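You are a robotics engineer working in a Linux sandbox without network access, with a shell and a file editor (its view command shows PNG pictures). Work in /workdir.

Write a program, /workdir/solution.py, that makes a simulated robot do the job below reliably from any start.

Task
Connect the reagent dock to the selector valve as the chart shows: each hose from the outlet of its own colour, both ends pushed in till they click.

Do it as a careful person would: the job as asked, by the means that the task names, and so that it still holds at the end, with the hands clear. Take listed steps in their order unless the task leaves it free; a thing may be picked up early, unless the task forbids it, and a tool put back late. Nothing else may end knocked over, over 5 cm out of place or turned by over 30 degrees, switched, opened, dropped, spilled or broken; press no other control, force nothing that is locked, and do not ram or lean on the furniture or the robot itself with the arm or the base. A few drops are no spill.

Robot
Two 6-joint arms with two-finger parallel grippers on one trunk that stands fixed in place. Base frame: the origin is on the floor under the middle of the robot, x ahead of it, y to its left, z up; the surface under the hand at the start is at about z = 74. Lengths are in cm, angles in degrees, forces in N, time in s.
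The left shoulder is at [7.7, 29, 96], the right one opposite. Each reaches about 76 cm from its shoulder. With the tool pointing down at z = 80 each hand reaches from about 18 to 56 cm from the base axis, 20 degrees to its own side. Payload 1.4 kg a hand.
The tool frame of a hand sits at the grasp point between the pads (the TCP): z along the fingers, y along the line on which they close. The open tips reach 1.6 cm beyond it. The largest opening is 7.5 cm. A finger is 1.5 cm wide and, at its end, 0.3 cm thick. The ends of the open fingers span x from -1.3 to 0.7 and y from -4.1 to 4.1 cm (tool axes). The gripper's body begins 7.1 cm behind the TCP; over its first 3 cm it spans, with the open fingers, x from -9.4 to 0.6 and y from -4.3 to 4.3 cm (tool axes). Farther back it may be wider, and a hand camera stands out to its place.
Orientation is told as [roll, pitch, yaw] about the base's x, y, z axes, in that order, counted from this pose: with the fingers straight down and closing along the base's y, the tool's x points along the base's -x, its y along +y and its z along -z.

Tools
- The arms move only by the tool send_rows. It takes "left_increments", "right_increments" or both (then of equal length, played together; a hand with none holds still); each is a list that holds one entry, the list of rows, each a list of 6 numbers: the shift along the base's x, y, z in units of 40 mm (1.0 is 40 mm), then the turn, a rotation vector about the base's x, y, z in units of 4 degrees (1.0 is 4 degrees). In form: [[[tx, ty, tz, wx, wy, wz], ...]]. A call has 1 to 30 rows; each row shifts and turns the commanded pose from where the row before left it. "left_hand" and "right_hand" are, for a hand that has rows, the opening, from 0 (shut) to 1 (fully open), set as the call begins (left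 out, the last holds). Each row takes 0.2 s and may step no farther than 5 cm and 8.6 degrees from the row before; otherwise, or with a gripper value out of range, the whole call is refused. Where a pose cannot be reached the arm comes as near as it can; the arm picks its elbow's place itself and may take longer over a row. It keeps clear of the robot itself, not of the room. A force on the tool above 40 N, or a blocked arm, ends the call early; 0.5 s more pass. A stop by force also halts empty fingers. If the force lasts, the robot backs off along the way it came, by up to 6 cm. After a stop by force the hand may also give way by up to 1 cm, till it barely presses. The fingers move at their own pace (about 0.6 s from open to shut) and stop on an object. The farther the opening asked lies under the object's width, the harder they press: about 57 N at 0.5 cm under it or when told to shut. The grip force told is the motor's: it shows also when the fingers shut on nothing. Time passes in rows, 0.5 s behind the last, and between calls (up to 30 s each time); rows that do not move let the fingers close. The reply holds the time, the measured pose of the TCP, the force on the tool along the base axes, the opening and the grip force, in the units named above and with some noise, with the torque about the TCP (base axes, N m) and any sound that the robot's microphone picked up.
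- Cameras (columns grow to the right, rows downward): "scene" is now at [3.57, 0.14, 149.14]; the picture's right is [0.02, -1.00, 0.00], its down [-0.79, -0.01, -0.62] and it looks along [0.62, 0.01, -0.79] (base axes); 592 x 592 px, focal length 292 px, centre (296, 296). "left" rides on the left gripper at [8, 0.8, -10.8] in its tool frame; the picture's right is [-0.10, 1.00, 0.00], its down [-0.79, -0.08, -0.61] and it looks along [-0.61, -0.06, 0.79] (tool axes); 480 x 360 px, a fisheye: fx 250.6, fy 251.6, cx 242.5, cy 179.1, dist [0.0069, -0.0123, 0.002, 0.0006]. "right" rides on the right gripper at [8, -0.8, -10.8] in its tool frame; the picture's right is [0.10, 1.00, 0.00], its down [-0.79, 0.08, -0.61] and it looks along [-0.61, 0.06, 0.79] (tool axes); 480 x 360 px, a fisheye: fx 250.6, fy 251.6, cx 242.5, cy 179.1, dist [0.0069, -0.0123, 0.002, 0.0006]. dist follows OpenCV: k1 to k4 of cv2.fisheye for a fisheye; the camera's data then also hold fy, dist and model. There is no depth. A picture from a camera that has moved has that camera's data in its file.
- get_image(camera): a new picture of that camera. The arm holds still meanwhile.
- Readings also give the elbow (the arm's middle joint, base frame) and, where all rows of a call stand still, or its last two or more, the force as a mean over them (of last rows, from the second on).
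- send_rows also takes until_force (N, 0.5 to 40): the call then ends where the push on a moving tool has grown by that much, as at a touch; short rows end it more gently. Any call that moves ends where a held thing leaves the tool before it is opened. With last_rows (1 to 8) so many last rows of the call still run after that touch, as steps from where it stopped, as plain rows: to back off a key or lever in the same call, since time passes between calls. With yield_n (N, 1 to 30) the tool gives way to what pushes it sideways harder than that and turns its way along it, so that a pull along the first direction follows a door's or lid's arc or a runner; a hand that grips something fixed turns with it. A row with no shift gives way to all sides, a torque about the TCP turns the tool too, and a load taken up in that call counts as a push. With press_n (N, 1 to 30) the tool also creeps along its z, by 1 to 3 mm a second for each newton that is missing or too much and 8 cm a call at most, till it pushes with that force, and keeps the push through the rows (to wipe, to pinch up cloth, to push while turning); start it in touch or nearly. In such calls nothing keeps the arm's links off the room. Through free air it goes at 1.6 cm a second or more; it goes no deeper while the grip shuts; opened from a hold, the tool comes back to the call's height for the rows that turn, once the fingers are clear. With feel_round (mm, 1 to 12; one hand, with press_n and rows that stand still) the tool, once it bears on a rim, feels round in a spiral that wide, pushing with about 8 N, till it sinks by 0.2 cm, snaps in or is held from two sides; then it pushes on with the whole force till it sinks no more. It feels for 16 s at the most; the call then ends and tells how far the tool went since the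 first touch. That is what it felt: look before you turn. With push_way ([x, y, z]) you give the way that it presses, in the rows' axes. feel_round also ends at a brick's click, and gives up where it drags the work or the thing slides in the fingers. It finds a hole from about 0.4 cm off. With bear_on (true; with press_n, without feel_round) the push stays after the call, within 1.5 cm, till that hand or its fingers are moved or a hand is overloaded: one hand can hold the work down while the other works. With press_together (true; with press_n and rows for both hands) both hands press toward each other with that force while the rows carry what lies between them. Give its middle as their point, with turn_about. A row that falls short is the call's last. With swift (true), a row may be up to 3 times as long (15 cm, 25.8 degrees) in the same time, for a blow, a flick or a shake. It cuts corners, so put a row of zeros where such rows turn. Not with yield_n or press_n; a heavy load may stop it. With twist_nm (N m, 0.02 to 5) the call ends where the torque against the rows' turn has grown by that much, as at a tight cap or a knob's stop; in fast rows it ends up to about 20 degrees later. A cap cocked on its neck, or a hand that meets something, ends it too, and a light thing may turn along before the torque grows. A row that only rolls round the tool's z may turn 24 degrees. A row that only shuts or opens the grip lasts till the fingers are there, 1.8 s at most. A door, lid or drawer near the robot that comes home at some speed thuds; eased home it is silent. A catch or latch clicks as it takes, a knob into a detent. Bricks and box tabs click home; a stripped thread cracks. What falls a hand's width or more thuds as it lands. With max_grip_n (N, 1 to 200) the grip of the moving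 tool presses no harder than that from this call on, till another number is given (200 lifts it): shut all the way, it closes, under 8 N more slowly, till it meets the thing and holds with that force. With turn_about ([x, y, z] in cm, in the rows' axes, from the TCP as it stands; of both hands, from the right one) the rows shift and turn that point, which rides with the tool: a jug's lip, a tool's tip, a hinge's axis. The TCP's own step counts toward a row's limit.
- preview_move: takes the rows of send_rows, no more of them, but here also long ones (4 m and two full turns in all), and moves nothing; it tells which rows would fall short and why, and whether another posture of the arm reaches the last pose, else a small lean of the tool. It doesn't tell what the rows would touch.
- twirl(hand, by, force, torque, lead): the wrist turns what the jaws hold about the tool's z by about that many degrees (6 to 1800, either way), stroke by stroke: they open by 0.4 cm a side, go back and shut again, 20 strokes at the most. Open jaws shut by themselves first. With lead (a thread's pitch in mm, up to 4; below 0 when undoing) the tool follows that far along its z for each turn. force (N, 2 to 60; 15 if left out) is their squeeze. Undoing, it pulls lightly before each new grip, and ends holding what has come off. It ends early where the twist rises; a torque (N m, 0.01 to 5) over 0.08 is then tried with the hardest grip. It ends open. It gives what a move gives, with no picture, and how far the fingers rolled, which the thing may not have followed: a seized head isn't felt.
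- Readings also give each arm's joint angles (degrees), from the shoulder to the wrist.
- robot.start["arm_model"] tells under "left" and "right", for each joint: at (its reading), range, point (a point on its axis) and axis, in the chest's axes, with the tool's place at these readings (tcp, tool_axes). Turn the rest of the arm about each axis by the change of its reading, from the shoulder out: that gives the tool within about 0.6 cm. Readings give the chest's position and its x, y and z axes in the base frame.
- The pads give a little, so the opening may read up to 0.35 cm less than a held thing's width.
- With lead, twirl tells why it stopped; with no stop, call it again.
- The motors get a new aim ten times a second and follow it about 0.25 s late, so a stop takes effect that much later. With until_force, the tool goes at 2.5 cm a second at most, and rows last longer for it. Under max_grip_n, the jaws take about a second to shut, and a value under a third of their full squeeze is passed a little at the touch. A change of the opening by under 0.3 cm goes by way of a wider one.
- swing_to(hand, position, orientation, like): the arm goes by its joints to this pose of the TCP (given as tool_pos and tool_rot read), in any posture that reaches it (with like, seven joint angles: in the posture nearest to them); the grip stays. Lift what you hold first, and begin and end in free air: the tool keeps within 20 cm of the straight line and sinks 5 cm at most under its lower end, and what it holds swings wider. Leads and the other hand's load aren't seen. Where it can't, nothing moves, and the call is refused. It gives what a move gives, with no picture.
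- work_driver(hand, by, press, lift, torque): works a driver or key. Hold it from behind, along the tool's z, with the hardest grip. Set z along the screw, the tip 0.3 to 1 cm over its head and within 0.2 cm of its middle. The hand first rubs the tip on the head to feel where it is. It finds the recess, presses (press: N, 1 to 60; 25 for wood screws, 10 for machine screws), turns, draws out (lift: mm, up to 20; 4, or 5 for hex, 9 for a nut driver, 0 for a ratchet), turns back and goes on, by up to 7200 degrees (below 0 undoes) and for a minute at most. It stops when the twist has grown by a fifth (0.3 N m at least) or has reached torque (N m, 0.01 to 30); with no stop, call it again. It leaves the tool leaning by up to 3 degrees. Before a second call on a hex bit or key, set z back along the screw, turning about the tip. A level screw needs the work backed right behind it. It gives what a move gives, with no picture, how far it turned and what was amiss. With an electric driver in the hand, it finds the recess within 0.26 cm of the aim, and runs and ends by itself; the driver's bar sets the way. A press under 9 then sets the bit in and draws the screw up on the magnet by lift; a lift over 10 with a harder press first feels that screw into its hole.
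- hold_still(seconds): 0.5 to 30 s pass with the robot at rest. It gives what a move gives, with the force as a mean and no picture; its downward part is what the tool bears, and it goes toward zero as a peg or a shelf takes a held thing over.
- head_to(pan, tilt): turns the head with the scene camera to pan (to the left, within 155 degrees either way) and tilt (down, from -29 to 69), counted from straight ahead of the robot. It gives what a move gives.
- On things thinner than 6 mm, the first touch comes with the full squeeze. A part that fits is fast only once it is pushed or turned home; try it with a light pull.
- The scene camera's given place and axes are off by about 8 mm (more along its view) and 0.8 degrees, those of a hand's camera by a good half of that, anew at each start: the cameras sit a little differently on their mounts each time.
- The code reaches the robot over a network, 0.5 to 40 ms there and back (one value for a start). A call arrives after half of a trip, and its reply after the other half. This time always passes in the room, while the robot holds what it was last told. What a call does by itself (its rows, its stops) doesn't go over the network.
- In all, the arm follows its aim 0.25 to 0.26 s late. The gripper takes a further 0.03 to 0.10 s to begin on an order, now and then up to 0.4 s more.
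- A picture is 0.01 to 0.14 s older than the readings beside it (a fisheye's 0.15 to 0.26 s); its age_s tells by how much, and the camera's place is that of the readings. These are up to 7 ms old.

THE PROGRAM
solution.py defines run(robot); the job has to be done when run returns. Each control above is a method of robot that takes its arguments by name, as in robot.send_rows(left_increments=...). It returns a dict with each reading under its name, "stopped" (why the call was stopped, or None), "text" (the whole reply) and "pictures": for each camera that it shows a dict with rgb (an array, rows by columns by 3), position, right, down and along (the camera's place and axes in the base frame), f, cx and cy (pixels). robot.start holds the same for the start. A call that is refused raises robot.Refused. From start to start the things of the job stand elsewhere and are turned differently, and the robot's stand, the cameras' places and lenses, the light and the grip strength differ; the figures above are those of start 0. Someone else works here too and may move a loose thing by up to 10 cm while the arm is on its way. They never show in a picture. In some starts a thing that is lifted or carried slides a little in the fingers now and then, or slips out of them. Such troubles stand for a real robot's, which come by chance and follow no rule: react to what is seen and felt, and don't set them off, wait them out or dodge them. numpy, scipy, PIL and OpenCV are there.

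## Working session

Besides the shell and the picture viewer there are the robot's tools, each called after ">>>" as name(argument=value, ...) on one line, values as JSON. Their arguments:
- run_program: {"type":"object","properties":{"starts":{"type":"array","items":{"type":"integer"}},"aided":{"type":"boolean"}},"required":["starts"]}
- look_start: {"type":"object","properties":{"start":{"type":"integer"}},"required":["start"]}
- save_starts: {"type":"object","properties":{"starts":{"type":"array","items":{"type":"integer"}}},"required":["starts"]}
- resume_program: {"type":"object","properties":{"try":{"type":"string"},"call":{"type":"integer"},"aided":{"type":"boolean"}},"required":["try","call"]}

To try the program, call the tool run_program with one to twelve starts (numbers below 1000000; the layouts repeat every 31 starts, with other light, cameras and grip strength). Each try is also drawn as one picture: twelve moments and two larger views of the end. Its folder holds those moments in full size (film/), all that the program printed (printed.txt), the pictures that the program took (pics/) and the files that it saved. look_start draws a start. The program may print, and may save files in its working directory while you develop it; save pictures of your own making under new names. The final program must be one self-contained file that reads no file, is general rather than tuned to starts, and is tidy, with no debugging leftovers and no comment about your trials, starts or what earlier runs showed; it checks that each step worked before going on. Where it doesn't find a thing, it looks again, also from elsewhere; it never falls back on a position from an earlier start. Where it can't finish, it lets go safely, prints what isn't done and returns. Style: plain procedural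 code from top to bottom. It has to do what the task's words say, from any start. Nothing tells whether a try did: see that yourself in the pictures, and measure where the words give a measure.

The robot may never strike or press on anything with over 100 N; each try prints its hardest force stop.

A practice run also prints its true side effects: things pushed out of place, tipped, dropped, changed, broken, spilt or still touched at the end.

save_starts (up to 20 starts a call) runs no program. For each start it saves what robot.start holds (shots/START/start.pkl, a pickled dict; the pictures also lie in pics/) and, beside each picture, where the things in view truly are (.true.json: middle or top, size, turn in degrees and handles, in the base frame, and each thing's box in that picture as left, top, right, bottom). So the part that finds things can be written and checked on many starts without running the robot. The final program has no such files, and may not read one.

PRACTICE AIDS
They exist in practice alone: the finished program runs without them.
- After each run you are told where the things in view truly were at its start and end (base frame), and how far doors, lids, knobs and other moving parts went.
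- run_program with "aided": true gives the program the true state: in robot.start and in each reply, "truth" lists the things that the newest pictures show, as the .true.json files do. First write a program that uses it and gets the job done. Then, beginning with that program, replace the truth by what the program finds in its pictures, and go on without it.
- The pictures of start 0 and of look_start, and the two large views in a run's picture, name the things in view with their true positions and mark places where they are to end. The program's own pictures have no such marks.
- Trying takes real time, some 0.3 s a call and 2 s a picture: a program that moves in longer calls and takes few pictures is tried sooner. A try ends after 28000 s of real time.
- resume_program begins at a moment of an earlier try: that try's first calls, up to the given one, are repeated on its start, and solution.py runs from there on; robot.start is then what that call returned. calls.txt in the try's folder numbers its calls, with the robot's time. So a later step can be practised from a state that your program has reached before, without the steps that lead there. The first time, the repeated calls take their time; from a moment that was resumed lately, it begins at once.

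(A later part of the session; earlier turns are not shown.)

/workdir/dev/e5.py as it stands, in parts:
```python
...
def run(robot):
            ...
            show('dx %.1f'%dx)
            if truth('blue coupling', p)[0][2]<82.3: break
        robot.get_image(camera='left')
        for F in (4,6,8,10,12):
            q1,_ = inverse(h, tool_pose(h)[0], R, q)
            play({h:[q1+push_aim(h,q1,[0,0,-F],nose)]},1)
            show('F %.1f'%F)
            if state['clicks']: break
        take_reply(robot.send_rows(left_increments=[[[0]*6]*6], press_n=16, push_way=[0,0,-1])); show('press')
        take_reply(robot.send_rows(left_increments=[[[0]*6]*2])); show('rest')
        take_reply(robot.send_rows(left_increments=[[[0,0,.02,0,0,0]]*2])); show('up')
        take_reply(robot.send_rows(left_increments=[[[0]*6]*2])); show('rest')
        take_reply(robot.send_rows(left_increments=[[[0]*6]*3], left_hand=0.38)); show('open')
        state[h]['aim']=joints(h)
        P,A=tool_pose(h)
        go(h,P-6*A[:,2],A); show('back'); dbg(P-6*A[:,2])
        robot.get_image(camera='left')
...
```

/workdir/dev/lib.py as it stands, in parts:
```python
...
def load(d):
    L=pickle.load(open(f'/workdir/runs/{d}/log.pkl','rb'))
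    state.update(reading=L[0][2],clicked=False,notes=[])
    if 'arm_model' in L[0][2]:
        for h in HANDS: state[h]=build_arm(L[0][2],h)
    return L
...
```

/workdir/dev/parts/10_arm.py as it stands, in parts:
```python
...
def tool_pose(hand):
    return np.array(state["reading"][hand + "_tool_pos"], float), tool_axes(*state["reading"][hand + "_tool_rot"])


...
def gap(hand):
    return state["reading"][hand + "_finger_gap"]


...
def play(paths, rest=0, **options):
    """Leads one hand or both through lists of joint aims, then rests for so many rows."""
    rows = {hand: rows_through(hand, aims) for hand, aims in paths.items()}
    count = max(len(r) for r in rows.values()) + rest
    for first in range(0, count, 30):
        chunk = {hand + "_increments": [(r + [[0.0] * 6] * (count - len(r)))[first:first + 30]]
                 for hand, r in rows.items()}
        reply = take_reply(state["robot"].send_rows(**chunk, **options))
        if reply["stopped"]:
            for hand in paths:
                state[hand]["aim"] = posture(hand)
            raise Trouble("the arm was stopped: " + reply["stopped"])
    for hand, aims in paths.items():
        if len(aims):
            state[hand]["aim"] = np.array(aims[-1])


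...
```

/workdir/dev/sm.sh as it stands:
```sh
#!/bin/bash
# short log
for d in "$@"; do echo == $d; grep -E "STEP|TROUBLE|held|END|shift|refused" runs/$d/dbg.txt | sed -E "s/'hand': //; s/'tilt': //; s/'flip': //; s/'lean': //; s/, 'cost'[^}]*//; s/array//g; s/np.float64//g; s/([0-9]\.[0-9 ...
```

>>> run_program(starts=[4,7,12,13,16,6,8,9,18,24,22,26], aided=true)

```text
start 4: the program ran to its end; ended at 769 s after 616 calls; force stops 0; side effects: none; picture: runs/022_start4/film.png
truly, at the start (base frame, cm): blue hose middle [30.0, 22.2, 74.3]; blue coupling middle [29.3, 49.5, 74.7], turned 3.0 degrees; blue coupling middle [31.1, -5.0, 74.6], turned 2.0 degrees; green hose middle [40.3, 8.4, 74.5]; green coupling middle [33.3, 33.1, 74.8], turned -148.0 degrees; green coupling middle [42.0, -18.7, 74.7], turned -175.0 degrees; red hose middle [25.8, 10.2, 74.3]; red coupling middle [24.4, 37.4, 74.7], turned 5.0 degrees; red coupling middle [27.7, -17.0, 74.6], turned 4.0 degrees; purple hose middle [40.0, 18.9, 74.3]; purple coupling middle [38.2, 45.9, 74.6], turned -172.0 degrees; purple coupling middle [39.4, -8.1, 74.7], turned -175.0 degrees; orange hose middle [33.7, 14.4, 74.3]; orange coupling middle [34.5, 41.7, 74.7], turned 0.0 degrees; orange coupling middle [33.5, -12.8, 74.6], turned -1.0 degrees; reagent dock middle [52.7, 29.8, 77.3], turned -86.0 degrees
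truly, at the end (base frame, cm): blue hose middle [47.5, 24.9, 83.5]; blue coupling middle [47.7, 39.8, 81.4], turned -153.0 degrees; blue coupling middle [49.1, 5.9, 81.4], turned -164.0 degrees; green hose middle [47.9, 11.9, 82.6]; green coupling middle [48.1, 34.6, 81.4], turned 70.0 degrees; green coupling middle [48.4, -2.4, 81.4], turned 105.0 degrees; red hose middle [47.2, 25.3, 83.3]; red coupling middle [48.4, 29.5, 81.4], turned -154.0 degrees; red coupling middle [49.5, 10.1, 81.4], turned -162.0 degrees; purple hose middle [46.7, 11.5, 81.1]; purple coupling middle [48.8, 24.3, 81.4], turned -156.0 degrees; purple coupling middle [48.1, -6.6, 81.4], turned -166.0 degrees; orange hose middle [46.4, 12.5, 81.0]; orange coupling middle [49.2, 19.1, 81.4], turned 162.0 degrees; orange coupling middle [48.8, 1.8, 81.4], turned -118.0 degrees; reagent dock middle [52.7, 29.8, 77.3], turned -86.0 degrees

start 7: the program ran to its end; ended at 1843 s after 1278 calls; force stops 5, the hardest at 57 N; side effects: none; picture: runs/022_start7/film.png
truly, at the start (base frame, cm): blue hose middle [31.7, 17.0, 74.3]; blue coupling middle [32.0, 44.3, 74.7], turned 1.0 degrees; blue coupling middle [32.0, -10.3, 74.6], turned 0.0 degrees; green hose middle [41.1, 5.5, 74.3]; green coupling middle [40.3, 32.7, 74.7], turned 3.0 degrees; green coupling middle [42.3, -21.7, 74.6], turned 2.0 degrees; red hose middle [25.3, 10.0, 74.3]; red coupling middle [27.9, 37.2, 74.7], turned -4.0 degrees; red coupling middle [23.2, -17.1, 74.6], turned -5.0 degrees; purple hose middle [46.4, 23.3, 74.3]; purple coupling middle [50.3, 50.3, 74.7], turned -7.0 degrees; purple coupling middle [46.8, -3.5, 74.6], turned 12.0 degrees; orange hose middle [36.8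, 14.6, 74.3]; orange coupling middle [38.0, 41.9, 74.7], turned -1.0 degrees; orange coupling middle [36.1, -12.6, 74.6], turned -2.0 degrees; reagent dock middle [53.7, 29.6, 77.3], turned -86.0 degrees
truly, at the end (base frame, cm): blue hose middle [46.6, 24.2, 81.7]; blue coupling middle [30.7, 41.1, 74.6], turned 88.0 degrees; blue coupling middle [51.0, 4.5, 81.4], turned -164.0 degrees; green hose middle [48.7, 12.9, 80.0]; green coupling middle [41.1, 34.6, 74.6], turned -169.0 degrees; green coupling middle [50.3, -3.9, 81.4], turned -163.0 degrees; red hose middle [44.6, 23.8, 81.3]; red coupling middle [28.6, 26.9, 74.6], turned 166.0 degrees; red coupling middle [51.4, 8.7, 81.4], turned -165.0 degrees; purple hose middle [39.8, 32.0, 74.5]; purple coupling middle [27.3, 36.1, 75.8], turned 119.0 degrees; purple coupling middle [47.5, 13.0, 74.6], turned -177.0 degrees; orange hose middle [38.1, 25.5, 74.5]; orange coupling middle [50.0, 47.3, 74.6], turned 102.0 degrees; orange coupling middle [35.9, -1.2, 74.6], turned -178.0 degrees; reagent dock middle [51.3, 27.7, 77.3], turned -72.0 degrees
rying again: the ports of the dock cannot be made out
Trying again: the ports of the dock cannot be made out
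Trying again: the ports of the dock cannot be made out
Trying again: the fingers did not get the orange coupling
Trying again: the ports of the dock cannot be made out
Trying again: the ports of the dock cannot be made out
Trying again: the ports of the dock cannot be made out
Trying again: the ports of the dock cannot be made out
Trying again: the ports of the dock cannot be made out
Trying again: the ports of the dock cannot be made out
Trying again: the arm was stopped: stopped in row 2 (left hand): the force on the tool passed its limit at 40 N (the readings are from after the stop); the commanded pose is now the measured one
Trying again: the arm was stopped: stopped in row 2 (left hand): the force on the tool passed its limit at 40 N (the readings are from after the stop); the commanded pose is now the measured one
Trying again: the arm was stopped: stopped in row 5 (left hand): the force on the tool passed its limit at 42 N (the readings are from after the stop); the commanded pose is now the measured one
Trying again: the ports of the dock cannot be made out
Trying again: the ports of the dock cannot be made out
Trying again: the ports of the dock cannot be made out
Trying again: the ports of the dock cannot be made out
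Trying again: the ports of the dock cannot be made out
Trying again: the ports of the dock cannot be made out
Trying again: the ports of the dock cannot be made out
Trying again: the arm was stopped: stopped in row 3 (left hand): the force on the tool passed its limit at 40 N (the readings are from after the stop); the commanded pose is now the measured one
Trying again: the arm was stopped: stopped in row 15 (left hand): the arm was blocked; the commanded pose is now the measured one
Trying again: the fingers did not get the orange coupling
Trying again: the ports of the dock cannot be made out
Trying again: the purple coupling does not lie as it seemed to
Trying again: the green coupling is not where it was
Trying again: the green coupling is not where it was
Trying again: the green coupling is not where it was
Not done: the blue hose is not in the dock.
Not done: the green hose is not in the dock.
Not done: the red hose is not in the dock.
Not done: the purple hose is not in the dock.
Not done: the purple hose is not in the valve.
Not done: the orange hose is not in the dock.
Not done: the orange hose is not in the valve.

start 12: the program ran to its end; ended at 701 s after 536 calls; force stops 0; side effects: none; picture: runs/022_start12/film.png
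truly, at the start (base frame, cm): blue hose middle [30.3, -3.4, 74.3]; blue coupling middle [31.7, 23.9, 74.7], turned -2.0 degrees; blue coupling middle [29.4, -30.6, 74.6], turned -2.0 degrees; green hose middle [47.6, -1.6, 74.3]; green coupling middle [44.8, 25.4, 74.7], turned 8.0 degrees; green coupling middle [51.2, -28.5, 74.6], turned 5.0 degrees; red hose middle [35.6, 13.1, 74.3]; red coupling middle [40.4, 39.9, 74.7], turned -9.0 degrees; red coupling middle [31.3, -13.8, 74.6], turned -10.0 degrees; purple hose middle [47.4, -0.3, 74.3]; purple coupling middle [48.5, 27.0, 74.7], turned 0.0 degrees; purple coupling middle [46.8, -27.5, 74.6], turned 2.0 degrees; orange hose middle [36.5, 0.0, 74.3]; orange coupling middle [39.3, 27.1, 74.7], turned -5.0 degrees; orange coupling middle [34.1, -27.1, 74.6], turned -5.0 degrees; reagent dock middle [58.7, 19.4, 77.3], turned -92.0 degrees
truly, at the end (base frame, cm): blue hose middle [54.5, 14.5, 86.1]; blue coupling middle [54.8, 30.0, 81.4], turned -161.0 degrees; blue coupling middle [54.4, -5.2, 81.4], turned -161.0 degrees; green hose middle [59.5, 6.4, 88.3]; green coupling middle [54.5, 24.8, 81.4], turned -161.0 degrees; green coupling middle [54.3, -13.6, 81.4], turned -160.0 degrees; red hose middle [52.6, 5.8, 82.4]; red coupling middle [54.2, 19.6, 81.4], turned 157.0 degrees; red coupling middle [54.5, -1.0, 81.4], turned -161.0 degrees; purple hose middle [61.3, -2.4, 84.7]; purple coupling middle [54.0, 14.4, 81.4], turned 156.0 degrees; purple coupling middle [54.3, -17.8, 81.4], turned 158.0 degrees; orange hose middle [51.3, -1.2, 80.8]; orange coupling middle [53.7, 9.2, 81.4], turned 155.0 degrees; orange coupling middle [54.4, -9.4, 81.4], turned -158.0 degrees; head block middle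 [35.0, 57.6, 74.7], turned -90.0 degrees
Trying again: the arm was stopped: stopped in row 4 (left hand): the arm was blocked; the commanded pose is now the measured one

start 13: the program crashed; ended at 1331 s after 1020 calls; force stops 2, the hardest at 40 N; side effects: line orange hose a is still touched; line dock is still touched; picture: runs/022_start13/film.png
truly, at the start (base frame, cm): blue hose middle [31.6, 17.0, 74.4]; blue coupling middle [32.0, 44.3, 74.7], turned 1.0 degrees; blue coupling middle [32.0, -10.2, 74.6], turned 0.0 degrees; green hose middle [38.5, 8.2, 74.3]; green coupling middle [37.7, 35.5, 74.7], turned 2.0 degrees; green coupling middle [40.1, -19.0, 74.6], turned 3.0 degrees; red hose middle [26.3, 7.8, 74.3]; red coupling middle [27.9, 35.0, 74.7], turned -2.0 degrees; red coupling middle [25.4, -19.4, 74.6], turned -4.0 degrees; purple hose middle [45.6, 21.8, 74.2]; purple coupling middle [48.4, 48.9, 74.7], turned -10.0 degrees; purple coupling middle [43.3, -5.3, 74.6], turned -5.0 degrees; orange hose middle [31.8, 18.8, 74.3]; orange coupling middle [38.5, 44.9, 74.7], turned -13.0 degrees; orange coupling middle [33.6, -5.1, 74.7], turned 42.0 degrees; reagent dock middle [51.6, 30.5, 77.3], turned -90.0 degrees
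truly, at the end (base frame, cm): blue hose middle [41.6, 25.4, 78.8]; blue coupling middle [30.2, 48.9, 74.7], turned -157.0 degrees; blue coupling middle [49.1, 5.9, 81.4], turned -164.0 degrees; green hose middle [52.2, 16.7, 85.7]; green coupling middle [42.3, 31.9, 81.4], turned -139.0 degrees; green coupling middle [48.8, -2.5, 81.4], turned -162.0 degrees; red hose middle [37.8, 24.3, 79.6]; red coupling middle [28.0, 39.7, 74.6], turned 121.0 degrees; red coupling middle [49.3, 10.1, 81.4], turned -162.0 degrees; purple hose middle [39.9, 36.9, 74.9]; purple coupling middle [32.9, 53.7, 74.6], turned 109.0 degrees; purple coupling middle [45.6, 11.0, 74.6], turned -173.0 degrees; orange hose middle [38.7, 27.1, 75.1]; orange coupling middle [35.6, 51.7, 78.1], turned 2.0 degrees; orange coupling middle [37.7, 1.4, 74.6], turned 157.0 degrees; head block middle [30.0, 67.6, 74.7], turned -90.0 degrees
 again: the ports of the dock cannot be made out
Trying again: the ports of the dock cannot be made out
Trying again: the ports of the dock cannot be made out
Trying again: the fingers do not get down round the red coupling
Trying again: the fingers do not get down round the red coupling
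Trying again: the fingers did not get the purple coupling
Trying again: the purple coupling does not lie as it seemed to
Trying again: the purple coupling does not lie as it seemed to
Trying again: the ports of the dock cannot be made out
Traceback (most recent call last):
  File "solution.py", line 1106, in connect_one
    plug(coupling, grip, name)
    ~~~~^^^^^^^^^^^^^^^^^^^^^^
  File "solution.py", line 1021, in plug
    port, tilt = sight_port(hand, device, index, yaw, nose)
                 ~~~~~~~~~~^^^^^^^^^^^^^^^^^^^^^^^^^^^^^^^^
  File "solution.py", line 938, in sight_port
    raise Trouble("the ports of the %s cannot be made out" % device["name"])
<run_path>.Trouble: the ports of the dock cannot be made out

During handling of the above exception, another exception occurred:

Traceback (most recent call last):
  File "solution.py", line 1125, in run
    work()  # DBG
    ~~~~^^
  File "solution.py", line 1136, in work
    if not any(state["open"].values()) or not connect_one():
                                              ~~~~~~~~~~~^^
  File "solution.py", line 1113, in connect_one
    recover(hand, coupling, picture)
    ~~~~~~~^^^^^^^^^^^^^^^^^^^^^^^^^
  File "solution.py", line 1049, in recover
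    lay_down(hand, grip, spot, down_axes.T @ (spot["middle"] - down))
    ~~~~~~~~^^^^^^^^^^^^^^^^^^^^^^^^^^^^^^^^^^^^^^^^^^^^^^^^^^^^^^^^^
  File "solution.py", line 904, in lay_down
    go(hand, place + 2.5 * UP, axes, step=2.5, rest=0)
    ~~^^^^^^^^^^^^^^^^^^^^^^^^^^^^^^^^^^^^^^^^^^^^^^^^
  File "solution.py", line 198, in go
    play({hand: with_lead(hand, start, path)}, rest, **options)
    ~~~~^^^^^^^^^^^^^^^^^^^^^^^^^^^^^^^^^^^^^^^^^^^^^^^^^^^^^^^
  File "solution.py", line 164, in play
    raise Trouble("the arm was stopped: " + reply["stopped"])
<run_path>.Trouble: the arm was stopped: stopped in row 6 (left hand): the force on the tool passed its limit at 40 N (the readings are from after the stop); the commanded pose is now the measured one

start 16: the program ran to its end; ended at 565 s after 432 calls; force stops 0; side effects: none; picture: runs/022_start16/film.png
truly, at the start (base frame, cm): blue hose middle [24.4, 0.8, 74.4]; blue coupling middle [24.3, 27.2, 74.7], turned -13.0 degrees; blue coupling middle [27.4, -25.9, 74.6], turned -3.0 degrees; green hose middle [41.3, 1.2, 74.4]; green coupling middle [38.7, 27.9, 74.7], turned -1.0 degrees; green coupling middle [47.2, -25.2, 74.6], turned 8.0 degrees; red hose middle [25.7, 14.4, 74.3]; red coupling middle [29.9, 41.3, 74.7], turned -7.0 degrees; red coupling middle [22.9, -12.3, 74.6], turned 4.0 degrees; purple hose middle [41.1, 14.7, 74.3]; purple coupling middle [39.6, 40.8, 74.7], turned 10.0 degrees; purple coupling middle [29.0, -5.1, 74.7], turned -76.0 degrees; orange hose middle [34.3, 7.5, 74.3]; orange coupling middle [35.5, 34.8, 74.7], turned 0.0 degrees; orange coupling middle [33.7, -19.7, 74.6], turned -2.0 degrees; reagent dock middle [52.4, 26.5, 77.3], turned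 -92.0 degrees
truly, at the end (base frame, cm): blue hose middle [49.9, 19.3, 86.8]; blue coupling middle [48.6, 37.1, 81.4], turned -117.0 degrees; blue coupling middle [51.9, 0.4, 81.4], turned 110.0 degrees; green hose middle [54.8, 13.0, 87.6]; green coupling middle [48.4, 31.9, 81.4], turned -161.0 degrees; green coupling middle [52.0, -8.1, 81.4], turned -155.0 degrees; red hose middle [45.4, 17.0, 81.0]; red coupling middle [48.2, 26.7, 81.4], turned -162.0 degrees; red coupling middle [52.0, 4.6, 81.4], turned -159.0 degrees; purple hose middle [56.6, 5.5, 87.1]; purple coupling middle [48.0, 21.5, 81.4], turned 139.0 degrees; purple coupling middle [52.0, -12.3, 81.4], turned -113.0 degrees; orange hose middle [58.8, 6.4, 84.6]; orange coupling middle [47.8, 16.3, 81.4], turned 153.0 degrees; orange coupling middle [52.0, -3.9, 81.4], turned -157.0 degrees; head block middle [30.0, 62.6, 74.7], turned -90.0 degrees

start 6: the program ran to its end; ended at 787 s after 612 calls; force stops 0; side effects: none; picture: runs/022_start6/film.png
truly, at the start (base frame, cm): blue hose middle [31.7, 12.0, 74.3]; blue coupling middle [32.0, 39.3, 74.7], turned 1.0 degrees; blue coupling middle [32.0, -15.3, 74.6], turned 0.0 degrees; green hose middle [40.9, 0.1, 74.3]; green coupling middle [36.8, 27.0, 74.7], turned 10.0 degrees; green coupling middle [45.6, -26.7, 74.6], turned 3.0 degrees; red hose middle [28.1, 4.3, 74.3]; red coupling middle [25.0, 31.4, 74.7], turned 8.0 degrees; red coupling middle [31.7, -22.7, 74.6], turned 7.0 degrees; purple hose middle [41.6, 9.7, 74.3]; purple coupling middle [41.3, 36.8, 74.7], turned 10.0 degrees; purple coupling middle [41.2, -17.5, 74.6], turned 2.0 degrees; orange hose middle [35.1, 11.0, 74.3];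 orange coupling middle [35.4, 38.3, 74.7], turned 1.0 degrees; orange coupling middle [35.4, -16.3, 74.6], turned 0.0 degrees; reagent dock middle [52.9, 24.4, 77.3], turned -96.0 degrees
truly, at the end (base frame, cm): blue hose middle [48.8, 19.0, 85.0]; blue coupling middle [49.8, 35.2, 81.4], turned -161.0 degrees; blue coupling middle [47.3, -0.8, 81.4], turned -155.0 degrees; green hose middle [53.2, 11.1, 87.7]; green coupling middle [49.3, 30.1, 81.4], turned -162.0 degrees; green coupling middle [47.3, -9.2, 81.4], turned -157.0 degrees; red hose middle [46.1, 15.9, 82.2]; red coupling middle [48.7, 24.9, 81.4], turned 154.0 degrees; red coupling middle [47.3, 3.4, 81.4], turned -156.0 degrees; purple hose middle [54.7, 4.1, 83.4]; purple coupling middle [48.1, 19.7, 81.4], turned -159.0 degrees; purple coupling middle [47.3, -13.4, 81.4], turned 159.0 degrees; orange hose middle [48.0, 6.4, 80.8]; orange coupling middle [47.6, 14.6, 81.4], turned 155.0 degrees; orange coupling middle [47.3, -5.0, 81.4], turned -110.0 degrees; head block middle [30.0, 62.6, 74.7], turned -90.0 degrees
Trying again: the fingers do not get down round the green coupling

start 8: the program ran to its end; ended at 642 s after 500 calls; force stops 0; side effects: none; picture: runs/022_start8/film.png
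truly, at the start (base frame, cm): blue hose middle [37.1, 12.6, 74.3]; blue coupling middle [38.8, 39.8, 74.7], turned -2.0 degrees; blue coupling middle [35.8, -14.6, 74.6], turned -3.0 degrees; green hose middle [40.0, -7.4, 74.3]; green coupling middle [43.0, 19.7, 74.7], turned -5.0 degrees; green coupling middle [37.4, -34.6, 74.6], turned -6.0 degrees; red hose middle [30.0, -1.8, 74.3]; red coupling middle [30.0, 25.4, 74.7], turned 2.0 degrees; red coupling middle [30.5, -29.1, 74.6], turned 1.0 degrees; purple hose middle [47.1, 0.6, 74.3]; purple coupling middle [47.5, 27.8, 74.7], turned 0.0 degrees; purple coupling middle [47.2, -26.7, 74.6], turned 0.0 degrees; orange hose middle [44.6, 12.3, 74.3]; orange coupling middle [45.0, 39.5, 74.7], turned 0.0 degrees; orange coupling middle [44.6, -15.0, 74.6], turned 0.0 degrees; reagent dock middle [58.2, 19.0, 77.3], turned -85.0 degrees
truly, at the end (base frame, cm): blue hose middle [57.9, 9.7, 89.4]; blue coupling middle [53.1, 29.0, 81.4], turned 162.0 degrees; blue coupling middle [52.4, -6.1, 81.4], turned 157.0 degrees; green hose middle [58.3, 5.1, 88.7]; green coupling middle [53.5, 23.8, 81.4], turned 160.0 degrees; green coupling middle [52.3, -14.4, 81.4], turned -157.0 degrees; red hose middle [52.0, 11.7, 81.5]; red coupling middle [54.0, 18.6, 81.4], turned 160.0 degrees; red coupling middle [52.4, -1.8, 81.4], turned -159.0 degrees; purple hose middle [60.6, -3.6, 88.0]; purple coupling middle [54.5, 13.4, 81.4], turned 148.0 degrees; purple coupling middle [52.3, -18.6, 81.4], turned 168.0 degrees; orange hose middle [61.7, 0.5, 84.8]; orange coupling middle [55.0, 8.3, 81.4], turned 162.0 degrees; orange coupling middle [52.4, -10.2, 81.4], turned -68.0 degrees; head block middle [35.0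, 57.6, 74.7], turned -90.0 degrees

start 9: the program ran to its end; ended at 532 s after 401 calls; force stops 0; side effects: none; picture: runs/022_start9/film.png
truly, at the start (base frame, cm): blue hose middle [34.0, 22.0, 74.3]; blue coupling middle [37.5, 49.1, 74.7], turned -6.0 degrees; blue coupling middle [30.9, -5.0, 74.6], turned -7.0 degrees; green hose middle [38.5, 8.0, 74.3]; green coupling middle [38.8, 35.3, 74.7], turned 1.0 degrees; green coupling middle [38.8, -19.3, 74.6], turned 0.0 degrees; red hose middle [27.8, 14.3, 74.3]; red coupling middle [31.2, 41.4, 74.7], turned -6.0 degrees; red coupling middle [24.7, -12.8, 74.6], turned -7.0 degrees; purple hose middle [42.6, 7.3, 74.3]; purple coupling middle [42.2, 34.5, 74.7], turned 2.0 degrees; purple coupling middle [43.5, -20.0, 74.6], turned 1.0 degrees; orange hose middle [35.6, 14.7, 74.3]; orange coupling middle [38.0, 41.9, 74.7], turned -4.0 degrees; orange coupling middle [33.7, -12.5, 74.6], turned -4.0 degrees; reagent dock middle [52.0, 25.6, 77.3], turned -91.0 degrees
truly, at the end (base frame, cm): blue hose middle [49.5, 15.9, 87.1]; blue coupling middle [47.9, 36.1, 81.4], turned 177.0 degrees; blue coupling middle [50.0, -1.4, 81.4], turned 154.0 degrees; green hose middle [51.8, 10.1, 83.3]; green coupling middle [47.9, 30.9, 81.4], turned 155.0 degrees; green coupling middle [49.4, -9.7, 81.4], turned 152.0 degrees; red hose middle [50.9, 9.3, 84.6]; red coupling middle [47.8, 25.7, 81.4], turned 157.0 degrees; red coupling middle [50.3, 2.8, 81.4], turned 156.0 degrees; purple hose middle [50.0, 8.5, 79.9]; purple coupling middle [47.7, 20.5, 81.4], turned 156.0 degrees; purple coupling middle [43.9, -12.7, 74.6], turned -6.0 degrees; orange hose middle [49.3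, 5.1, 81.1]; orange coupling middle [47.7, 15.3, 81.4], turned 159.0 degrees; orange coupling middle [49.7, -5.6, 81.4], turned -111.0 degrees; head block middle [30.0, 62.6, 74.7], turned -90.0 degrees
Not done: the purple hose is not in the valve.

start 18: the program crashed; ended at 402 s after 312 calls; force stops 1, the hardest at 64 N; side effects: none; picture: runs/022_start18/film.png
truly, at the start (base frame, cm): blue hose middle [31.7, 12.0, 74.3]; blue coupling middle [32.0, 39.3, 74.7], turned 1.0 degrees; blue coupling middle [32.0, -15.3, 74.6], turned 0.0 degrees; green hose middle [38.6, -0.6, 74.3]; green coupling middle [39.9, 26.7, 74.7], turned -1.0 degrees; green coupling middle [37.7, -27.8, 74.6], turned -2.0 degrees; red hose middle [27.5, 3.8, 74.3]; red coupling middle [28.2, 31.0, 74.7], turned 0.0 degrees; red coupling middle [27.4, -23.5, 74.6], turned -1.0 degrees; purple hose middle [45.6, 17.3, 74.3]; purple coupling middle [49.1, 44.3, 74.6], turned -5.0 degrees; purple coupling middle [42.4, -9.7, 74.6], turned -7.0 degrees; orange hose middle [35.1, 11.0, 74.3]; orange coupling middle [35.4, 38.3, 74.7], turned 1.0 degrees; orange coupling middle [35.4, -16.3, 74.6], turned 0.0 degrees; reagent dock middle [53.2, 24.8, 77.3], turned -85.0 degrees
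truly, at the end (base frame, cm): blue hose middle [31.6, 12.0, 74.3]; blue coupling middle [30.9, 39.2, 74.6], turned 5.0 degrees; blue coupling middle [32.0, -15.3, 74.6], turned -1.0 degrees; green hose middle [51.8, 9.2, 88.9]; green coupling middle [43.1, 24.3, 81.4], turned -130.0 degrees; green coupling middle [48.7, -9.5, 81.4], turned -165.0 degrees; red hose middle [27.5, 3.8, 74.3]; red coupling middle [28.2, 31.0, 74.7], turned 0.0 degrees; red coupling middle [27.4, -23.5, 74.6], turned -1.0 degrees; purple hose middle [38.4, 28.6, 74.6]; purple coupling middle [21.7, 36.3, 74.9], turned -116.0 degrees; purple coupling middle [46.9, 5.1, 74.7], turned -172.0 degrees; orange hose middle [35.1, 11.0, 74.3]; orange coupling middle [35.4, 38.3, 74.6], turned 0.0 degrees; orange coupling middle [35.4, -16.3, 74.6], turned 0.0 degrees; reagent dock middle [49.3, 21.8, 77.3], turned -61.0 degrees
Trying again: the arm was stopped: stopped in row 14 (left hand): the force on the tool passed its limit at 64 N (the readings are from after the stop); the commanded pose is now the measured one
Traceback (most recent call last):
  File "solution.py", line 1125, in run
    work()  # DBG
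    ~~~~^^
  File "solution.py", line 1136, in work
    if not any(state["open"].values()) or not connect_one():
                                              ~~~~~~~~~~~^^
  File "solution.py", line 1114, in connect_one
    park(hand)
    ~~~~^^^^^^
  File "solution.py", line 256, in park
    sweep_to(hand, place - UP, axes, rest=1)
    ~~~~~~~~^^^^^^^^^^^^^^^^^^^^^^^^^^^^^^^^
  File "solution.py", line 227, in sweep_to
    play({hand: with_lead(hand, start, path)}, **options)
    ~~~~^^^^^^^^^^^^^^^^^^^^^^^^^^^^^^^^^^^^^^^^^^^^^^^^^
  File "solution.py", line 164, in play
    raise Trouble("the arm was stopped: " + reply["stopped"])
<run_path>.Trouble: the arm was stopped: stopped in row 9 (left hand): the held thing left the tool; the commanded pose is now the measured one

start 24: the program ran to its end; ended at 795 s after 623 calls; force stops 2, the hardest at 97 N; side effects: none; picture: runs/022_start24/film.png
truly, at the start (base frame, cm): blue hose middle [39.0, 26.8, 74.3]; blue coupling middle [43.4, 53.7, 74.7], turned -8.0 degrees; blue coupling middle [36.1, -0.1, 74.7], turned -3.0 degrees; green hose middle [38.7, 5.5, 74.3]; green coupling middle [42.7, 32.5, 74.7], turned -7.0 degrees; green coupling middle [35.1, -21.4, 74.6], turned -6.0 degrees; red hose middle [33.9, 14.6, 74.7]; red coupling middle [32.7, 41.7, 74.6], turned 2.0 degrees; red coupling middle [41.1, -11.0, 74.6], turned 29.0 degrees; purple hose middle [47.7, 10.6, 74.3]; purple coupling middle [48.1, 37.8, 74.7], turned 0.0 degrees; purple coupling middle [47.8, -16.7, 74.6], turned 0.0 degrees; orange hose middle [35.4, 7.3, 74.3]; orange coupling middle [29.9, 33.5, 74.6], turned 25.0 degrees; orange coupling middle [40.7, -19.3, 74.6], turned 4.0 degrees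; reagent dock middle [58.4, 29.2, 77.3], turned -94.0 degrees
truly, at the end (base frame, cm): blue hose middle [55.2, 22.2, 82.7]; blue coupling middle [54.9, 39.9, 81.4], turned 154.0 degrees; blue coupling middle [64.0, -0.2, 80.9], turned -118.0 degrees; green hose middle [54.3, 15.9, 81.1]; green coupling middle [54.5, 34.7, 81.4], turned -163.0 degrees; green coupling middle [58.3, -2.3, 81.4], turned -176.0 degrees; red hose middle [54.3, 18.1, 83.2]; red coupling middle [54.1, 29.6, 81.4], turned -24.0 degrees; red coupling middle [54.9, -2.4, 74.6], turned 178.0 degrees; purple hose middle [63.2, 8.7, 84.7]; purple coupling middle [53.8, 24.3, 81.4], turned 154.0 degrees; purple coupling middle [57.4, -6.4, 81.4], turned -170.0 degrees; orange hose middle [54.9, 9.3, 80.7]; orange coupling middle [53.4, 19.1, 81.4], turned 154.0 degrees; orange coupling middle [59.3, 1.7, 81.4], turned -173.0 degrees; head block middle [35.0, 67.6, 74.7], turned -90.0 degrees
Trying again: the arm was stopped: stopped in row 6 (right hand): the force on the tool passed its limit at 97 N (the readings are from after the stop); the commanded pose is now the measured one
Trying again: the fingers did not get the purple coupling
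Trying again: the blue coupling has slipped out
Not done: the blue hose is not in the valve.
Not done: the red hose is not in the valve.

start 22: the program ran to its end; ended at 672 s after 517 calls; force stops 0; side effects: none; picture: runs/022_start22/film.png
truly, at the start (base frame, cm): blue hose middle [37.1, 20.4, 74.4]; blue coupling middle [34.9, 46.4, 74.7], turned -11.0 degrees; blue coupling middle [43.2, -5.6, 74.6], turned 0.0 degrees; green hose middle [39.1, 3.0, 74.3]; green coupling middle [40.8, 29.4, 74.7], turned -18.0 degrees; green coupling middle [40.4, -23.8, 74.6], turned -3.0 degrees; red hose middle [33.8, 17.8, 74.3]; red coupling middle [39.5, 44.2, 74.7], turned -3.0 degrees; red coupling middle [28.6, -8.9, 74.6], turned -11.0 degrees; purple hose middle [43.6, -0.1, 74.3]; purple coupling middle [42.4, 27.2, 74.7], turned 2.0 degrees; purple coupling middle [45.5, -27.2, 74.6], turned 4.0 degrees; orange hose middle [39.5, 19.6, 74.4]; orange coupling middle [44.8, 46.4, 74.7], turned -10.0 degrees; orange coupling middle [34.9, -7.1, 74.6], turned -3.0 degrees; reagent dock middle [53.5, 24.2, 77.3], turned -86.0 degrees
truly, at the end (base frame, cm): blue hose middle [40.7, 27.4, 81.5]; blue coupling middle [48.5, 34.3, 81.4], turned -150.0 degrees; blue coupling middle [46.8, 11.6, 75.1], turned 24.0 degrees; green hose middle [48.6, 10.6, 81.1]; green coupling middle [48.9, 29.1, 81.4], turned -156.0 degrees; green coupling middle [51.0, -9.3, 81.4], turned -161.0 degrees; red hose middle [52.0, 9.7, 84.4]; red coupling middle [49.3, 23.9, 81.4], turned 162.0 degrees; red coupling middle [52.0, 3.2, 81.4], turned -161.0 degrees; purple hose middle [57.6, 3.8, 86.6]; purple coupling middle [49.7, 18.7, 81.4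], turned -152.0 degrees; purple coupling middle [50.7, -13.5, 81.4], turned -163.0 degrees; orange hose middle [50.8, 11.3, 83.5]; orange coupling middle [50.0, 13.5, 81.4], turned -151.0 degrees; orange coupling middle [51.3, -5.1, 81.4], turned 98.0 degrees; head block middle [30.0, 62.6, 74.7], turned -90.0 degrees
Trying again: the fingers did not get the blue coupling
Trying again: the fingers did not get the blue coupling
Trying again: the fingers did not get the blue coupling
Not done: the blue hose is not in the valve.

start 26: the program ran to its end; ended at 2323 s after 1732 calls; force stops 1, the hardest at 43 N; side effects: none; picture: runs/022_start26/film.png
truly, at the start (base frame, cm): blue hose middle [37.3, 7.3, 74.4]; blue coupling middle [37.0, 34.5, 74.7], turned 1.0 degrees; blue coupling middle [43.3, -18.5, 75.1], turned 30.0 degrees; green hose middle [43.5, 3.0, 74.2]; green coupling middle [43.8, 30.3, 74.7], turned 1.0 degrees; green coupling middle [43.8, -24.2, 74.7], turned 7.0 degrees; red hose middle [31.4, 3.8, 74.3]; red coupling middle [32.6, 31.1, 74.7], turned -1.0 degrees; red coupling middle [30.6, -23.4, 74.6], turned -2.0 degrees; purple hose middle [41.5, -3.8, 74.3]; purple coupling middle [47.1, 21.8, 74.7], turned 13.0 degrees; purple coupling middle [35.1, -29.8, 74.6], turned -4.0 degrees; orange hose middle [41.8, -7.3, 74.4]; orange coupling middle [40.8, 20.0, 74.7], turned 1.0 degrees; orange coupling middle [43.8, -34.4, 74.6], turned 4.0 degrees; reagent dock middle [58.5, 21.4, 77.3], turned -92.0 degrees
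truly, at the end (base frame, cm): blue hose middle [43.4, 18.7, 74.5]; blue coupling middle [32.1, 22.2, 74.7], turned 50.0 degrees; blue coupling middle [51.2, -4.1, 74.6], turned 2.0 degrees; green hose middle [52.7, 7.2, 81.4]; green coupling middle [54.4, 26.7, 81.4], turned -171.0 degrees; green coupling middle [53.9, -13.9, 81.4], turned -161.0 degrees; red hose middle [46.6, 16.6, 78.5]; red coupling middle [32.7, 33.2, 74.7], turned 98.0 degrees; red coupling middle [54.6, -1.4, 81.4], turned -160.0 degrees; purple hose middle [51.8, -1.3, 79.4]; purple coupling middle [51.0, 23.0, 74.8], turned -162.0 degrees; purple coupling middle [53.7, -18.2, 81.4], turned 24.0 degrees; orange hose middle [49.9, 10.0, 78.6]; orange coupling middle [45.9, 26.4, 75.0], turned 32.0 degrees; orange coupling middle [54.1, -9.8, 81.4], turned -162.0 degrees; head block middle [35.0, 57.6, 74.7], turned -90.0 degrees
is now the measured one
Trying again: the arm was stopped: stopped in row 4 (left hand): the arm was blocked; the commanded pose is now the measured one
Trying again: the arm was stopped: stopped in row 4 (left hand): the arm was blocked; the commanded pose is now the measured one
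Trying again: the arm was stopped: stopped in row 4 (left hand): the arm was blocked; the commanded pose is now the measured one
Trying again: the arm was stopped: stopped in row 4 (left hand): the arm was blocked; the commanded pose is now the measured one
Trying again: the arm was stopped: stopped in row 4 (left hand): the arm was blocked; the commanded pose is now the measured one
Trying again: the arm was stopped: stopped in row 4 (left hand): the force on the tool passed its limit at 43 N (the readings are from after the stop); the commanded pose is now the measured one
Trying again: the red coupling sits badly in the fingers
Trying again: the fingers do not get down round the red coupling
Trying again: the arm was stopped: stopped in row 4 (left hand): the arm was blocked; the commanded pose is now the measured one
Trying again: the arm was stopped: stopped in row 4 (left hand): the arm was blocked; the commanded pose is now the measured one
Trying again: the arm was stopped: stopped in row 4 (left hand): the arm was blocked; the commanded pose is now the measured one
Trying again: the arm was stopped: stopped in row 4 (left hand): the arm was blocked; the commanded pose is now the measured one
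Trying again: the arm was stopped: stopped in row 4 (left hand): the arm was blocked; the commanded pose is now the measured one
Trying again: the arm was stopped: stopped in row 4 (left hand): the arm was blocked; the commanded pose is now the measured one
Trying again: the arm was stopped: stopped in row 4 (left hand): the arm was blocked; the commanded pose is now the measured one
Trying again: the arm was stopped: stopped in row 4 (left hand): the arm was blocked; the commanded pose is now the measured one
Trying again: the arm was stopped: stopped in row 4 (left hand): the arm was blocked; the commanded pose is now the measured one
Trying again: the arm was stopped: stopped in row 4 (left hand): the arm was blocked; the commanded pose is now the measured one
Not done: the blue hose is not in the dock.
Not done: the blue hose is not in the valve.
Not done: the red hose is not in the dock.
Not done: the purple hose is not in the dock.
Not done: the orange hose is not in the dock.
```

```bash
cd /workdir; cat > dev/tr.py <<'E'
# tr.py run from to : calls with pose, force, device truth
import sys,pickle,numpy as np
np.set_printoptions(precision=1,suppress=True,linewidth=200)
L=pickle.load(open(f'/workdir/runs/{sys.argv[1]}/log.pkl','rb'))
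if len(sys.argv)==2:
    last={}
    for i,(n,k,r) in enumerate(L):
        for t in r.get('truth',[]):
            if 'dock' in t['name'] or 'valve' in t['name']:
                v=np.r_[t['centre'][:2],t['yaw']/3]
                if t['name'] not in last or np.abs(v-last[t['name']]).max()>.6: print(f"{i}:{t['name'][-5:]}{t['centre'][:2]}{t['yaw']:.0f}",end=' '); last[t['name']]=v
        if r.get('stopped') and 'changed' not in r['stopped']: print(f"[{i} {r['stopped'][15:75].split('):')[0][-11:]} {r['stopped'].split('): ')[1].replace('the force on the tool passed its limit at','')[:14]}]",end=' ')
    print()
else:
    for i in range(int(sys.argv[2]),int(sys.argv[3])+1):
        n,k,r=L[i]
        if n=='send_rows':
            h='left' if 'left_increments' in k else 'right'
            print(i,h[0],len(k[h+'_increments'][0]),np.array(r[h+'_tool_pos']),np.array(r[h+'_tool_rot']),np.array(r[h+'_force']),r[h+'_finger_gap'],(r['stopped'] or '')[11:60])
        else: print(i,n,k.get('camera',''))
E
for s in 7 13 18 24 26 12; do echo -n "$s: "; python3 dev/tr.py 022_start$s | cut -c1-420; done
```

```text
7: 0: dock[53.7, 29.6]-86 3:valve[62.1, -0.6]-95 [116  (left hand the arm was bl] [171  (left hand the arm was bl] [228  (left hand the arm was bl] 282: dock[52.9, 29.2]-82 283: dock[51.7, 28.0]-74 [283  (left hand  57 N (the rea] 312: dock[51.3, 27.7]-72 [834  (left hand  40 N (the rea] [843  (left hand  40 N (the rea] [854  (left hand  42 N (the rea] [1118  (left hand  40 N (the rea] [1124  (left hand the arm was bl] 
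13: 0: dock[51.6, 30.5]-90 2:valve[60.4, 1.3]-92 64: dock[51.2, 30.4]-88 190: dock[48.0, 28.4]-71 [190  (left hand  40 N (the rea] [1020  (left hand  40 N (the rea] 
18: 0: dock[53.2, 24.8]-85 3:valve[60.7, -6.2]-98 301: dock[52.5, 24.5]-82 302: dock[49.3, 21.8]-61 [302  (left hand  64 N (the rea] [312  (left hand the held thing] 
24: 0: dock[58.4, 29.2]-94 75:valve[67.5, -1.7]-106 76:valve[70.1, -1.0]-104 [76 (right hand  97 N (the rea] [310 (right hand  40 N (the rea] 
26: 0: dock[58.5, 21.4]-92 3:valve[65.6, -10.3]-93 [132  (left hand the arm was bl] [178  (left hand the arm was bl] [344  (left hand the arm was bl] [540  (left hand the arm was bl] [586  (left hand the arm was bl] [633  (left hand the arm was bl] [763  (left hand the arm was bl] [808  (left hand the arm was bl] [855  (left hand the arm was bl] [900  (left hand the arm was bl] [947  (left hand the arm was bl] [994  (lef
12: 0: dock[58.7, 19.4]-92 3:valve[65.9, -9.5]-91 [254  (left hand the arm was bl] 
```

```bash
cd /workdir && dev/sm.sh 022_start18 | cut -c1-150 | grep -v shift; dev/sm.sh 022_start24 | cut -c1-150 | grep -v -E "shift|held" | head -12
```

```text
== 022_start18
 10 34 9.5 STEP purple dock [49.45 45.75 74.7 ] 76.58 None ({'left', 0.0, True, 0.0}, ([35.2, 46.2, 74.7]), 107.60) true ([49.1, 44.3, 74.6], -5.0, 90
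 35 101 46.1 STEP purple dock [37.2 44.5 74.7] 148.72 None ({'left', 0.0, False, 0.0}, ([32.2, 46.2, 74.7]), 151.96) true ([36.7, 43.3, 74.7], 68.0, 8
 60 149 77.2 STEP purple dock [34.45 45. 74.7 ] 154.88 None ({'left', 0.0, False, 0.0}, ([32.2, 46.2, 74.7]), 154.45) true ([34.1, 43.8, 74.7], 70.0, 
 84 208 107.5 STEP purple dock [34.7 45.5 74.7] 154.48 None ({'left', 0.0, False, 0.0}, ([32.2, 46.2, 74.7]), 155.93) true ([34.3, 44.4, 74.7], 70.0, 
 109 260 138.5 STEP purple dock [34.45 45.5 74.7 ] 156.58 None ({'left', 0.0, False, 0.0}, ([31.2, 46.2, 74.7]), 158.61) true ([34.2, 44.2, 74.7], 72.
 133 315 169.1 STEP purple dock [34.2 45.25 74.7 ] 155.62 None ({'left', 0.0, False, 0.0}, ([31.2, 46.2, 74.7]), 156.79) true ([33.9, 44.1, 74.7], 72.
 158 374 200.4 STEP green valve [ 37.45 -26.75 74.7 ] -88.88 {'right', 27.0, False, 0.0} None true ([37.7, -27.8, 74.6], -2.0, 90)
 171 402 218.0 held a 0.72 b 0.82 g 1.17
 196 481 250.4 STEP green dock [39.2 26. 74.7] 87.07 {'left', 27.0, False, 0.0} None true ([39.2, 24.9, 74.6], 176.0, 90)
 209 502 268.6 held a 0.31 b 1.08 g 1.18
 261 659 331.8 STEP purple dock [33.95 45. 74.7 ] 157.55 None ({'left', 0.0, False, 0.0}, ([31.2, 46.2, 74.7]), 157.36) true ([33.6, 43.8, 74.7], 72.0
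 286 714 363.6 STEP purple dock [33.95 45.25 74.7 ] 155.46 {'left', 27.0, False, 8.0} None true ([33.5, 44.1, 74.7], 70.0, 87)
 299 736 380.3 held a 0.57 b 1.21 g 1.22
 302 761 386.2 TROUBLE the arm was stopped: stopped in row 14 (left hand): the force on the tool passed its limit at 64 N (the readings are from after
 312 831 402.1 END {'blue': ['dock', 'valve'], 'green': [], 'red': ['dock', 'valve'], 'purple': ['dock', 'valve'], 'orange': ['dock', 'valve']} {'blue
== 022_start24
 10 29 9.9 STEP purple dock [48.8 38. 74.7] 85.72 None ({'left', 0.0, False, -10.0}, ([45.8, 38. , 74.7]), 79.16) true ([48.1, 37.8, 74.7], 0.0, 90)
 34 90 41.8 STEP purple dock [46.05 38.25 74.7 ] 70.08 {'left', 27.0, False, 0.0} None true ([45.4, 37.9, 74.7], -14.0, 90)
 74 182 94.5 STEP purple valve [ 48.3 -13.5 74.7] -82.6 {'right', 27.0, False, 8.0} None true ([47.8, -14.0, 74.6], 4.0, 90)
 76 196 106.5 TROUBLE the arm was stopped: stopped in row 6 (right hand): the force on the tool passed its limit at 97 N (the readings are from after 
 81 212 114.9 STEP purple valve [ 52.05 -13.25 74.7 ] -76.89 None ({'right', 0.0, True, 0.0}, ([ 46.8, -14. , 74.7]), -78.85) true ([51.5, -13.8, 74.6
 93 233 133.2 TROUBLE the fingers did not get the purple coupling
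 98 245 141.2 STEP purple valve [ 52.3 -13.75 74.7 ] -76.14 None ({'right', 0.0, True, 0.0}, ([ 46.8, -14. , 74.7]), -79.33) true ([51.8, -14.4, 74.6]
 135 316 186.1 STEP purple valve [ 47.3 -14.75 74.7 ] -85.57 {'right', 27.0, False, 8.0} None true ([46.6, -15.3, 74.6], 1.0, 90)
 177 435 240.8 STEP blue dock [44.3 54. 74.7] 77.08 None ({'left', 0.0, True, 0.0}, ([44.8, 50. , 74.7]), 88.05) true ([43.4, 53.7, 74.7], -8.0, 90)
 202 491 272.9 STEP blue dock [45.8 51.5 74.7] 60.69 None ({'left', 0.0, True, 0.0}, ([42.8, 50. , 74.7]), 87.43) true ([45.0, 51.2, 74.6], -27.0, 90)
 227 539 304.9 STEP blue valve [37.05 0.75 74.7 ] -91.1 {'right', 27.0, False, 21.0} None true ([36.2, -0.2, 74.7], -7.0, 89)
```

```bash
cd /workdir && python3 dev/tr.py 022_start24 75 77; python3 dev/tr.py 022_start18 299 303; python3 dev/tr.py 022_start7 279 284; python3 dev/tr.py 022_start13 60 65; python3 dev/tr.py 022_start13 187 190;  python3 dev/tr.py 022_start26 128 133; python3 dev/tr.py 022_start12 251 254; python3 - <<'E'
exec(open('/workdir/dev/lib.py').read())
for d,a,b,h in (('022_start24',74,77,'right'),('022_start26',130,133,'left')):
    L=load(d)
    for i in range(a,b):
        n,k,r=L[i]
        if n=='send_rows':
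            print(i,r[h+'_joint angles'],r[h+'_elbow']); print((np.array(k[h+'_increments'][0])*4)[:8].round(1).tolist() if r['stopped'] else '')
E
```

```text
75 r 30 [ 46.4 -14.8  81.9] [-8.8 24.5 81.5] [ 1.  -0.2  1.5] 3.37 
76 r 7 [ 51.2 -12.4  76.4] [-17.4  31.8  79.8] [-75.4 -33.8  25.4] 3.12 row 6 (right hand): the force on the tool passed 
77 r 4 [ 49.5 -13.3  74.4] [-13.4  36.1  82.1] [-7.7 -5.2 -4.4] 2.94 
299 get_image left
300 l 2 [34.7 44.7 79.3] [ -7.7  26.1 -38. ] [-0.6 -0.4 -4. ] 1.22 
301 l 3 [37.7 41.8 88. ] [ -4.2  18.7 -36.4] [  5.4  -1.3 -12.7] 1.22 
302 l 14 [37.5 25.  89.6] [ 22.8 -38.9 -11.5] [-3.  5.  2.] 1.18 row 14 (left hand): the force on the tool passed 
303 l 1 [37.  26.1 91.4] [ 26.4 -37.3 -12.9] [ 0.5  2.8 -3.4] 1.2 
279 l 5 [34.  47.8 76.5] [  9.1  26.4 -26.7] [-8.1 -3.3  5. ] 1.21 
280 get_image left
281 l 2 [34.3 47.9 79.1] [  9.7  25.9 -26.5] [ 0.8 -1.4 -5.2] 1.21 
282 l 4 [36.1 44.9 88.3] [  8.8  20.3 -26.7] [  3.    0.2 -11.5] 1.21 
283 l 15 [38.9 31.6 86.7] [ 20.2 -23.5 -12.6] [-7.   0.4 -2.4] 1.21 row 13 (left hand): the force on the tool passed 
284 l 2 [37.7 31.9 89.4] [ 20.1 -18.  -12.4] [ -0.4   1.4 -10.9] 1.21 
60 l 5 [34.7 50.4 76.1] [ -2.    2.7 112.7] [ 4.7 -2.8  4.3] 1.21 
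61 l 3 [33.8 50.7 75.8] [ -0.6   1.3 112.5] [ 0.1 -1.1  4.7] 2.69 
62 l 3 [33.9 50.8 80.4] [ -0.8  -0.1 112.1] [-2.2  0.1 -4. ] 2.7 
63 l 3 [34.4 51.1 91.4] [ -2.8  -0.8 112.5] [ 0.3 -0.4 -3.6] 2.7 
64 l 17 [ 25.6  38.  107.3] [  0.3 -15.5   0.8] [-1.   1.2 -5.2] 2.7 
65 swing_to 
187 get_image left
188 l 2 [33.2 50.4 78.9] [  8.6  26.9 -29.5] [ 0.2 -0.9 -4.5] 1.21 
189 l 4 [35.2 47.2 88.3] [  7.9  20.  -29.8] [  3.6  -0.8 -12.6] 1.21 
190 l 14 [34.6 27.2 86.7] [  9.8 -43.7  -4.2] [-5.1  0.5 -1.4] 1.2 row 14 (left hand): the force on the tool passed 
128 l 2 [53.4 26.7 81.5] [ -3.2 -59.5   1.1] [-10.2   1.2   7.4] 1.19 
129 l 2 [53.6 26.9 81.5] [ -3.2 -59.3   1.2] [-9.7 -1.1  7.9] 1.19 
130 l 2 [53.8 26.6 81.5] [ -3.1 -59.3   1.1] [-8.8  1.4  8.1] 1.19 
131 l 2 [54. 27. 81.] [ -2.7 -58.4   1. ] [-6.6 -0.9  5.6] 1.19 
132 l 4 [54.  27.  80.9] [ -2.9 -59.6   1.3] [ 0.2 -0.1 -1.1] 1.19 row 4 (left hand): the arm was blocked; the comma
133 l 4 [54.4 27.  91.9] [ -3.2 -60.9   1.6] [-1.1 -0.3 -4.5] 1.19 
251 l 2 [52.4  9.4 82.5] [  2.  -61.3  -4.8] [-8.6  5.8  7. ] 1.19 
252 l 2 [52.6  9.3 82.4] [  2.1 -61.3  -4.8] [-9.1  4.7  7.8] 1.19 
253 l 2 [52.9  9.3 82.1] [  2.4 -61.   -5. ] [-6.1  3.8  5.9] 1.19 
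254 l 4 [52.9  9.2 82. ] [  1.1 -61.5  -4.2] [ 0.   1.  -1.8] 1.18 row 4 (left hand): the arm was blocked; the comma
75 [33.7, 58.9, 0.0, 61.7, 69.5, 114.0, -47.6] [26.19, -16.32, 109.52]

76 [35.6, 88.3, 0.0, 19.8, 82.4, 124.4, -45.9] [29.54, -13.64, 96.63]
[[-0.8, -0.4, -4.3, -1.8, 2.2, -0.1], [-0.8, -0.4, -4.3, -1.8, 2.2, -0.1], [-0.8, -0.4, -4.3, -1.8, 2.2, -0.1], [-0.8, -0.4, -4.3, -1.8, 2.2, -0.1], [-0.8, -0.4, -4.3, -1.8, 2.2, -0.1], [0.1, 1.2, 0.5, -0.6, 1.5, 5.3], [-0.2, 1.1, 0.2, -0.8, 0.4, 3.9]]
130 [4.2, 31.1, 0.0, 129.4, -39.9, 91.4, 2.7] [21.45, 28.76, 118.69]

131 [3.9, 32.1, 0.0, 128.3, -38.7, 91.6, 2.6] [21.84, 28.82, 118.62]

132 [3.9, 32.6, 0.0, 129.1, -41.4, 91.6, 2.7] [22.31, 28.86, 118.33]
[[-1.6, 0.3, -1.2, 0.6, 1.7, 0.9], [-1.3, 0.1, -1.3, 0.2, 3.4, -0.0], [-1.4, 0.1, -1.2, 0.2, 3.4, -0.0], [0.0, 0.0, 0.0, 0.0, 0.0, 0.0]]
```

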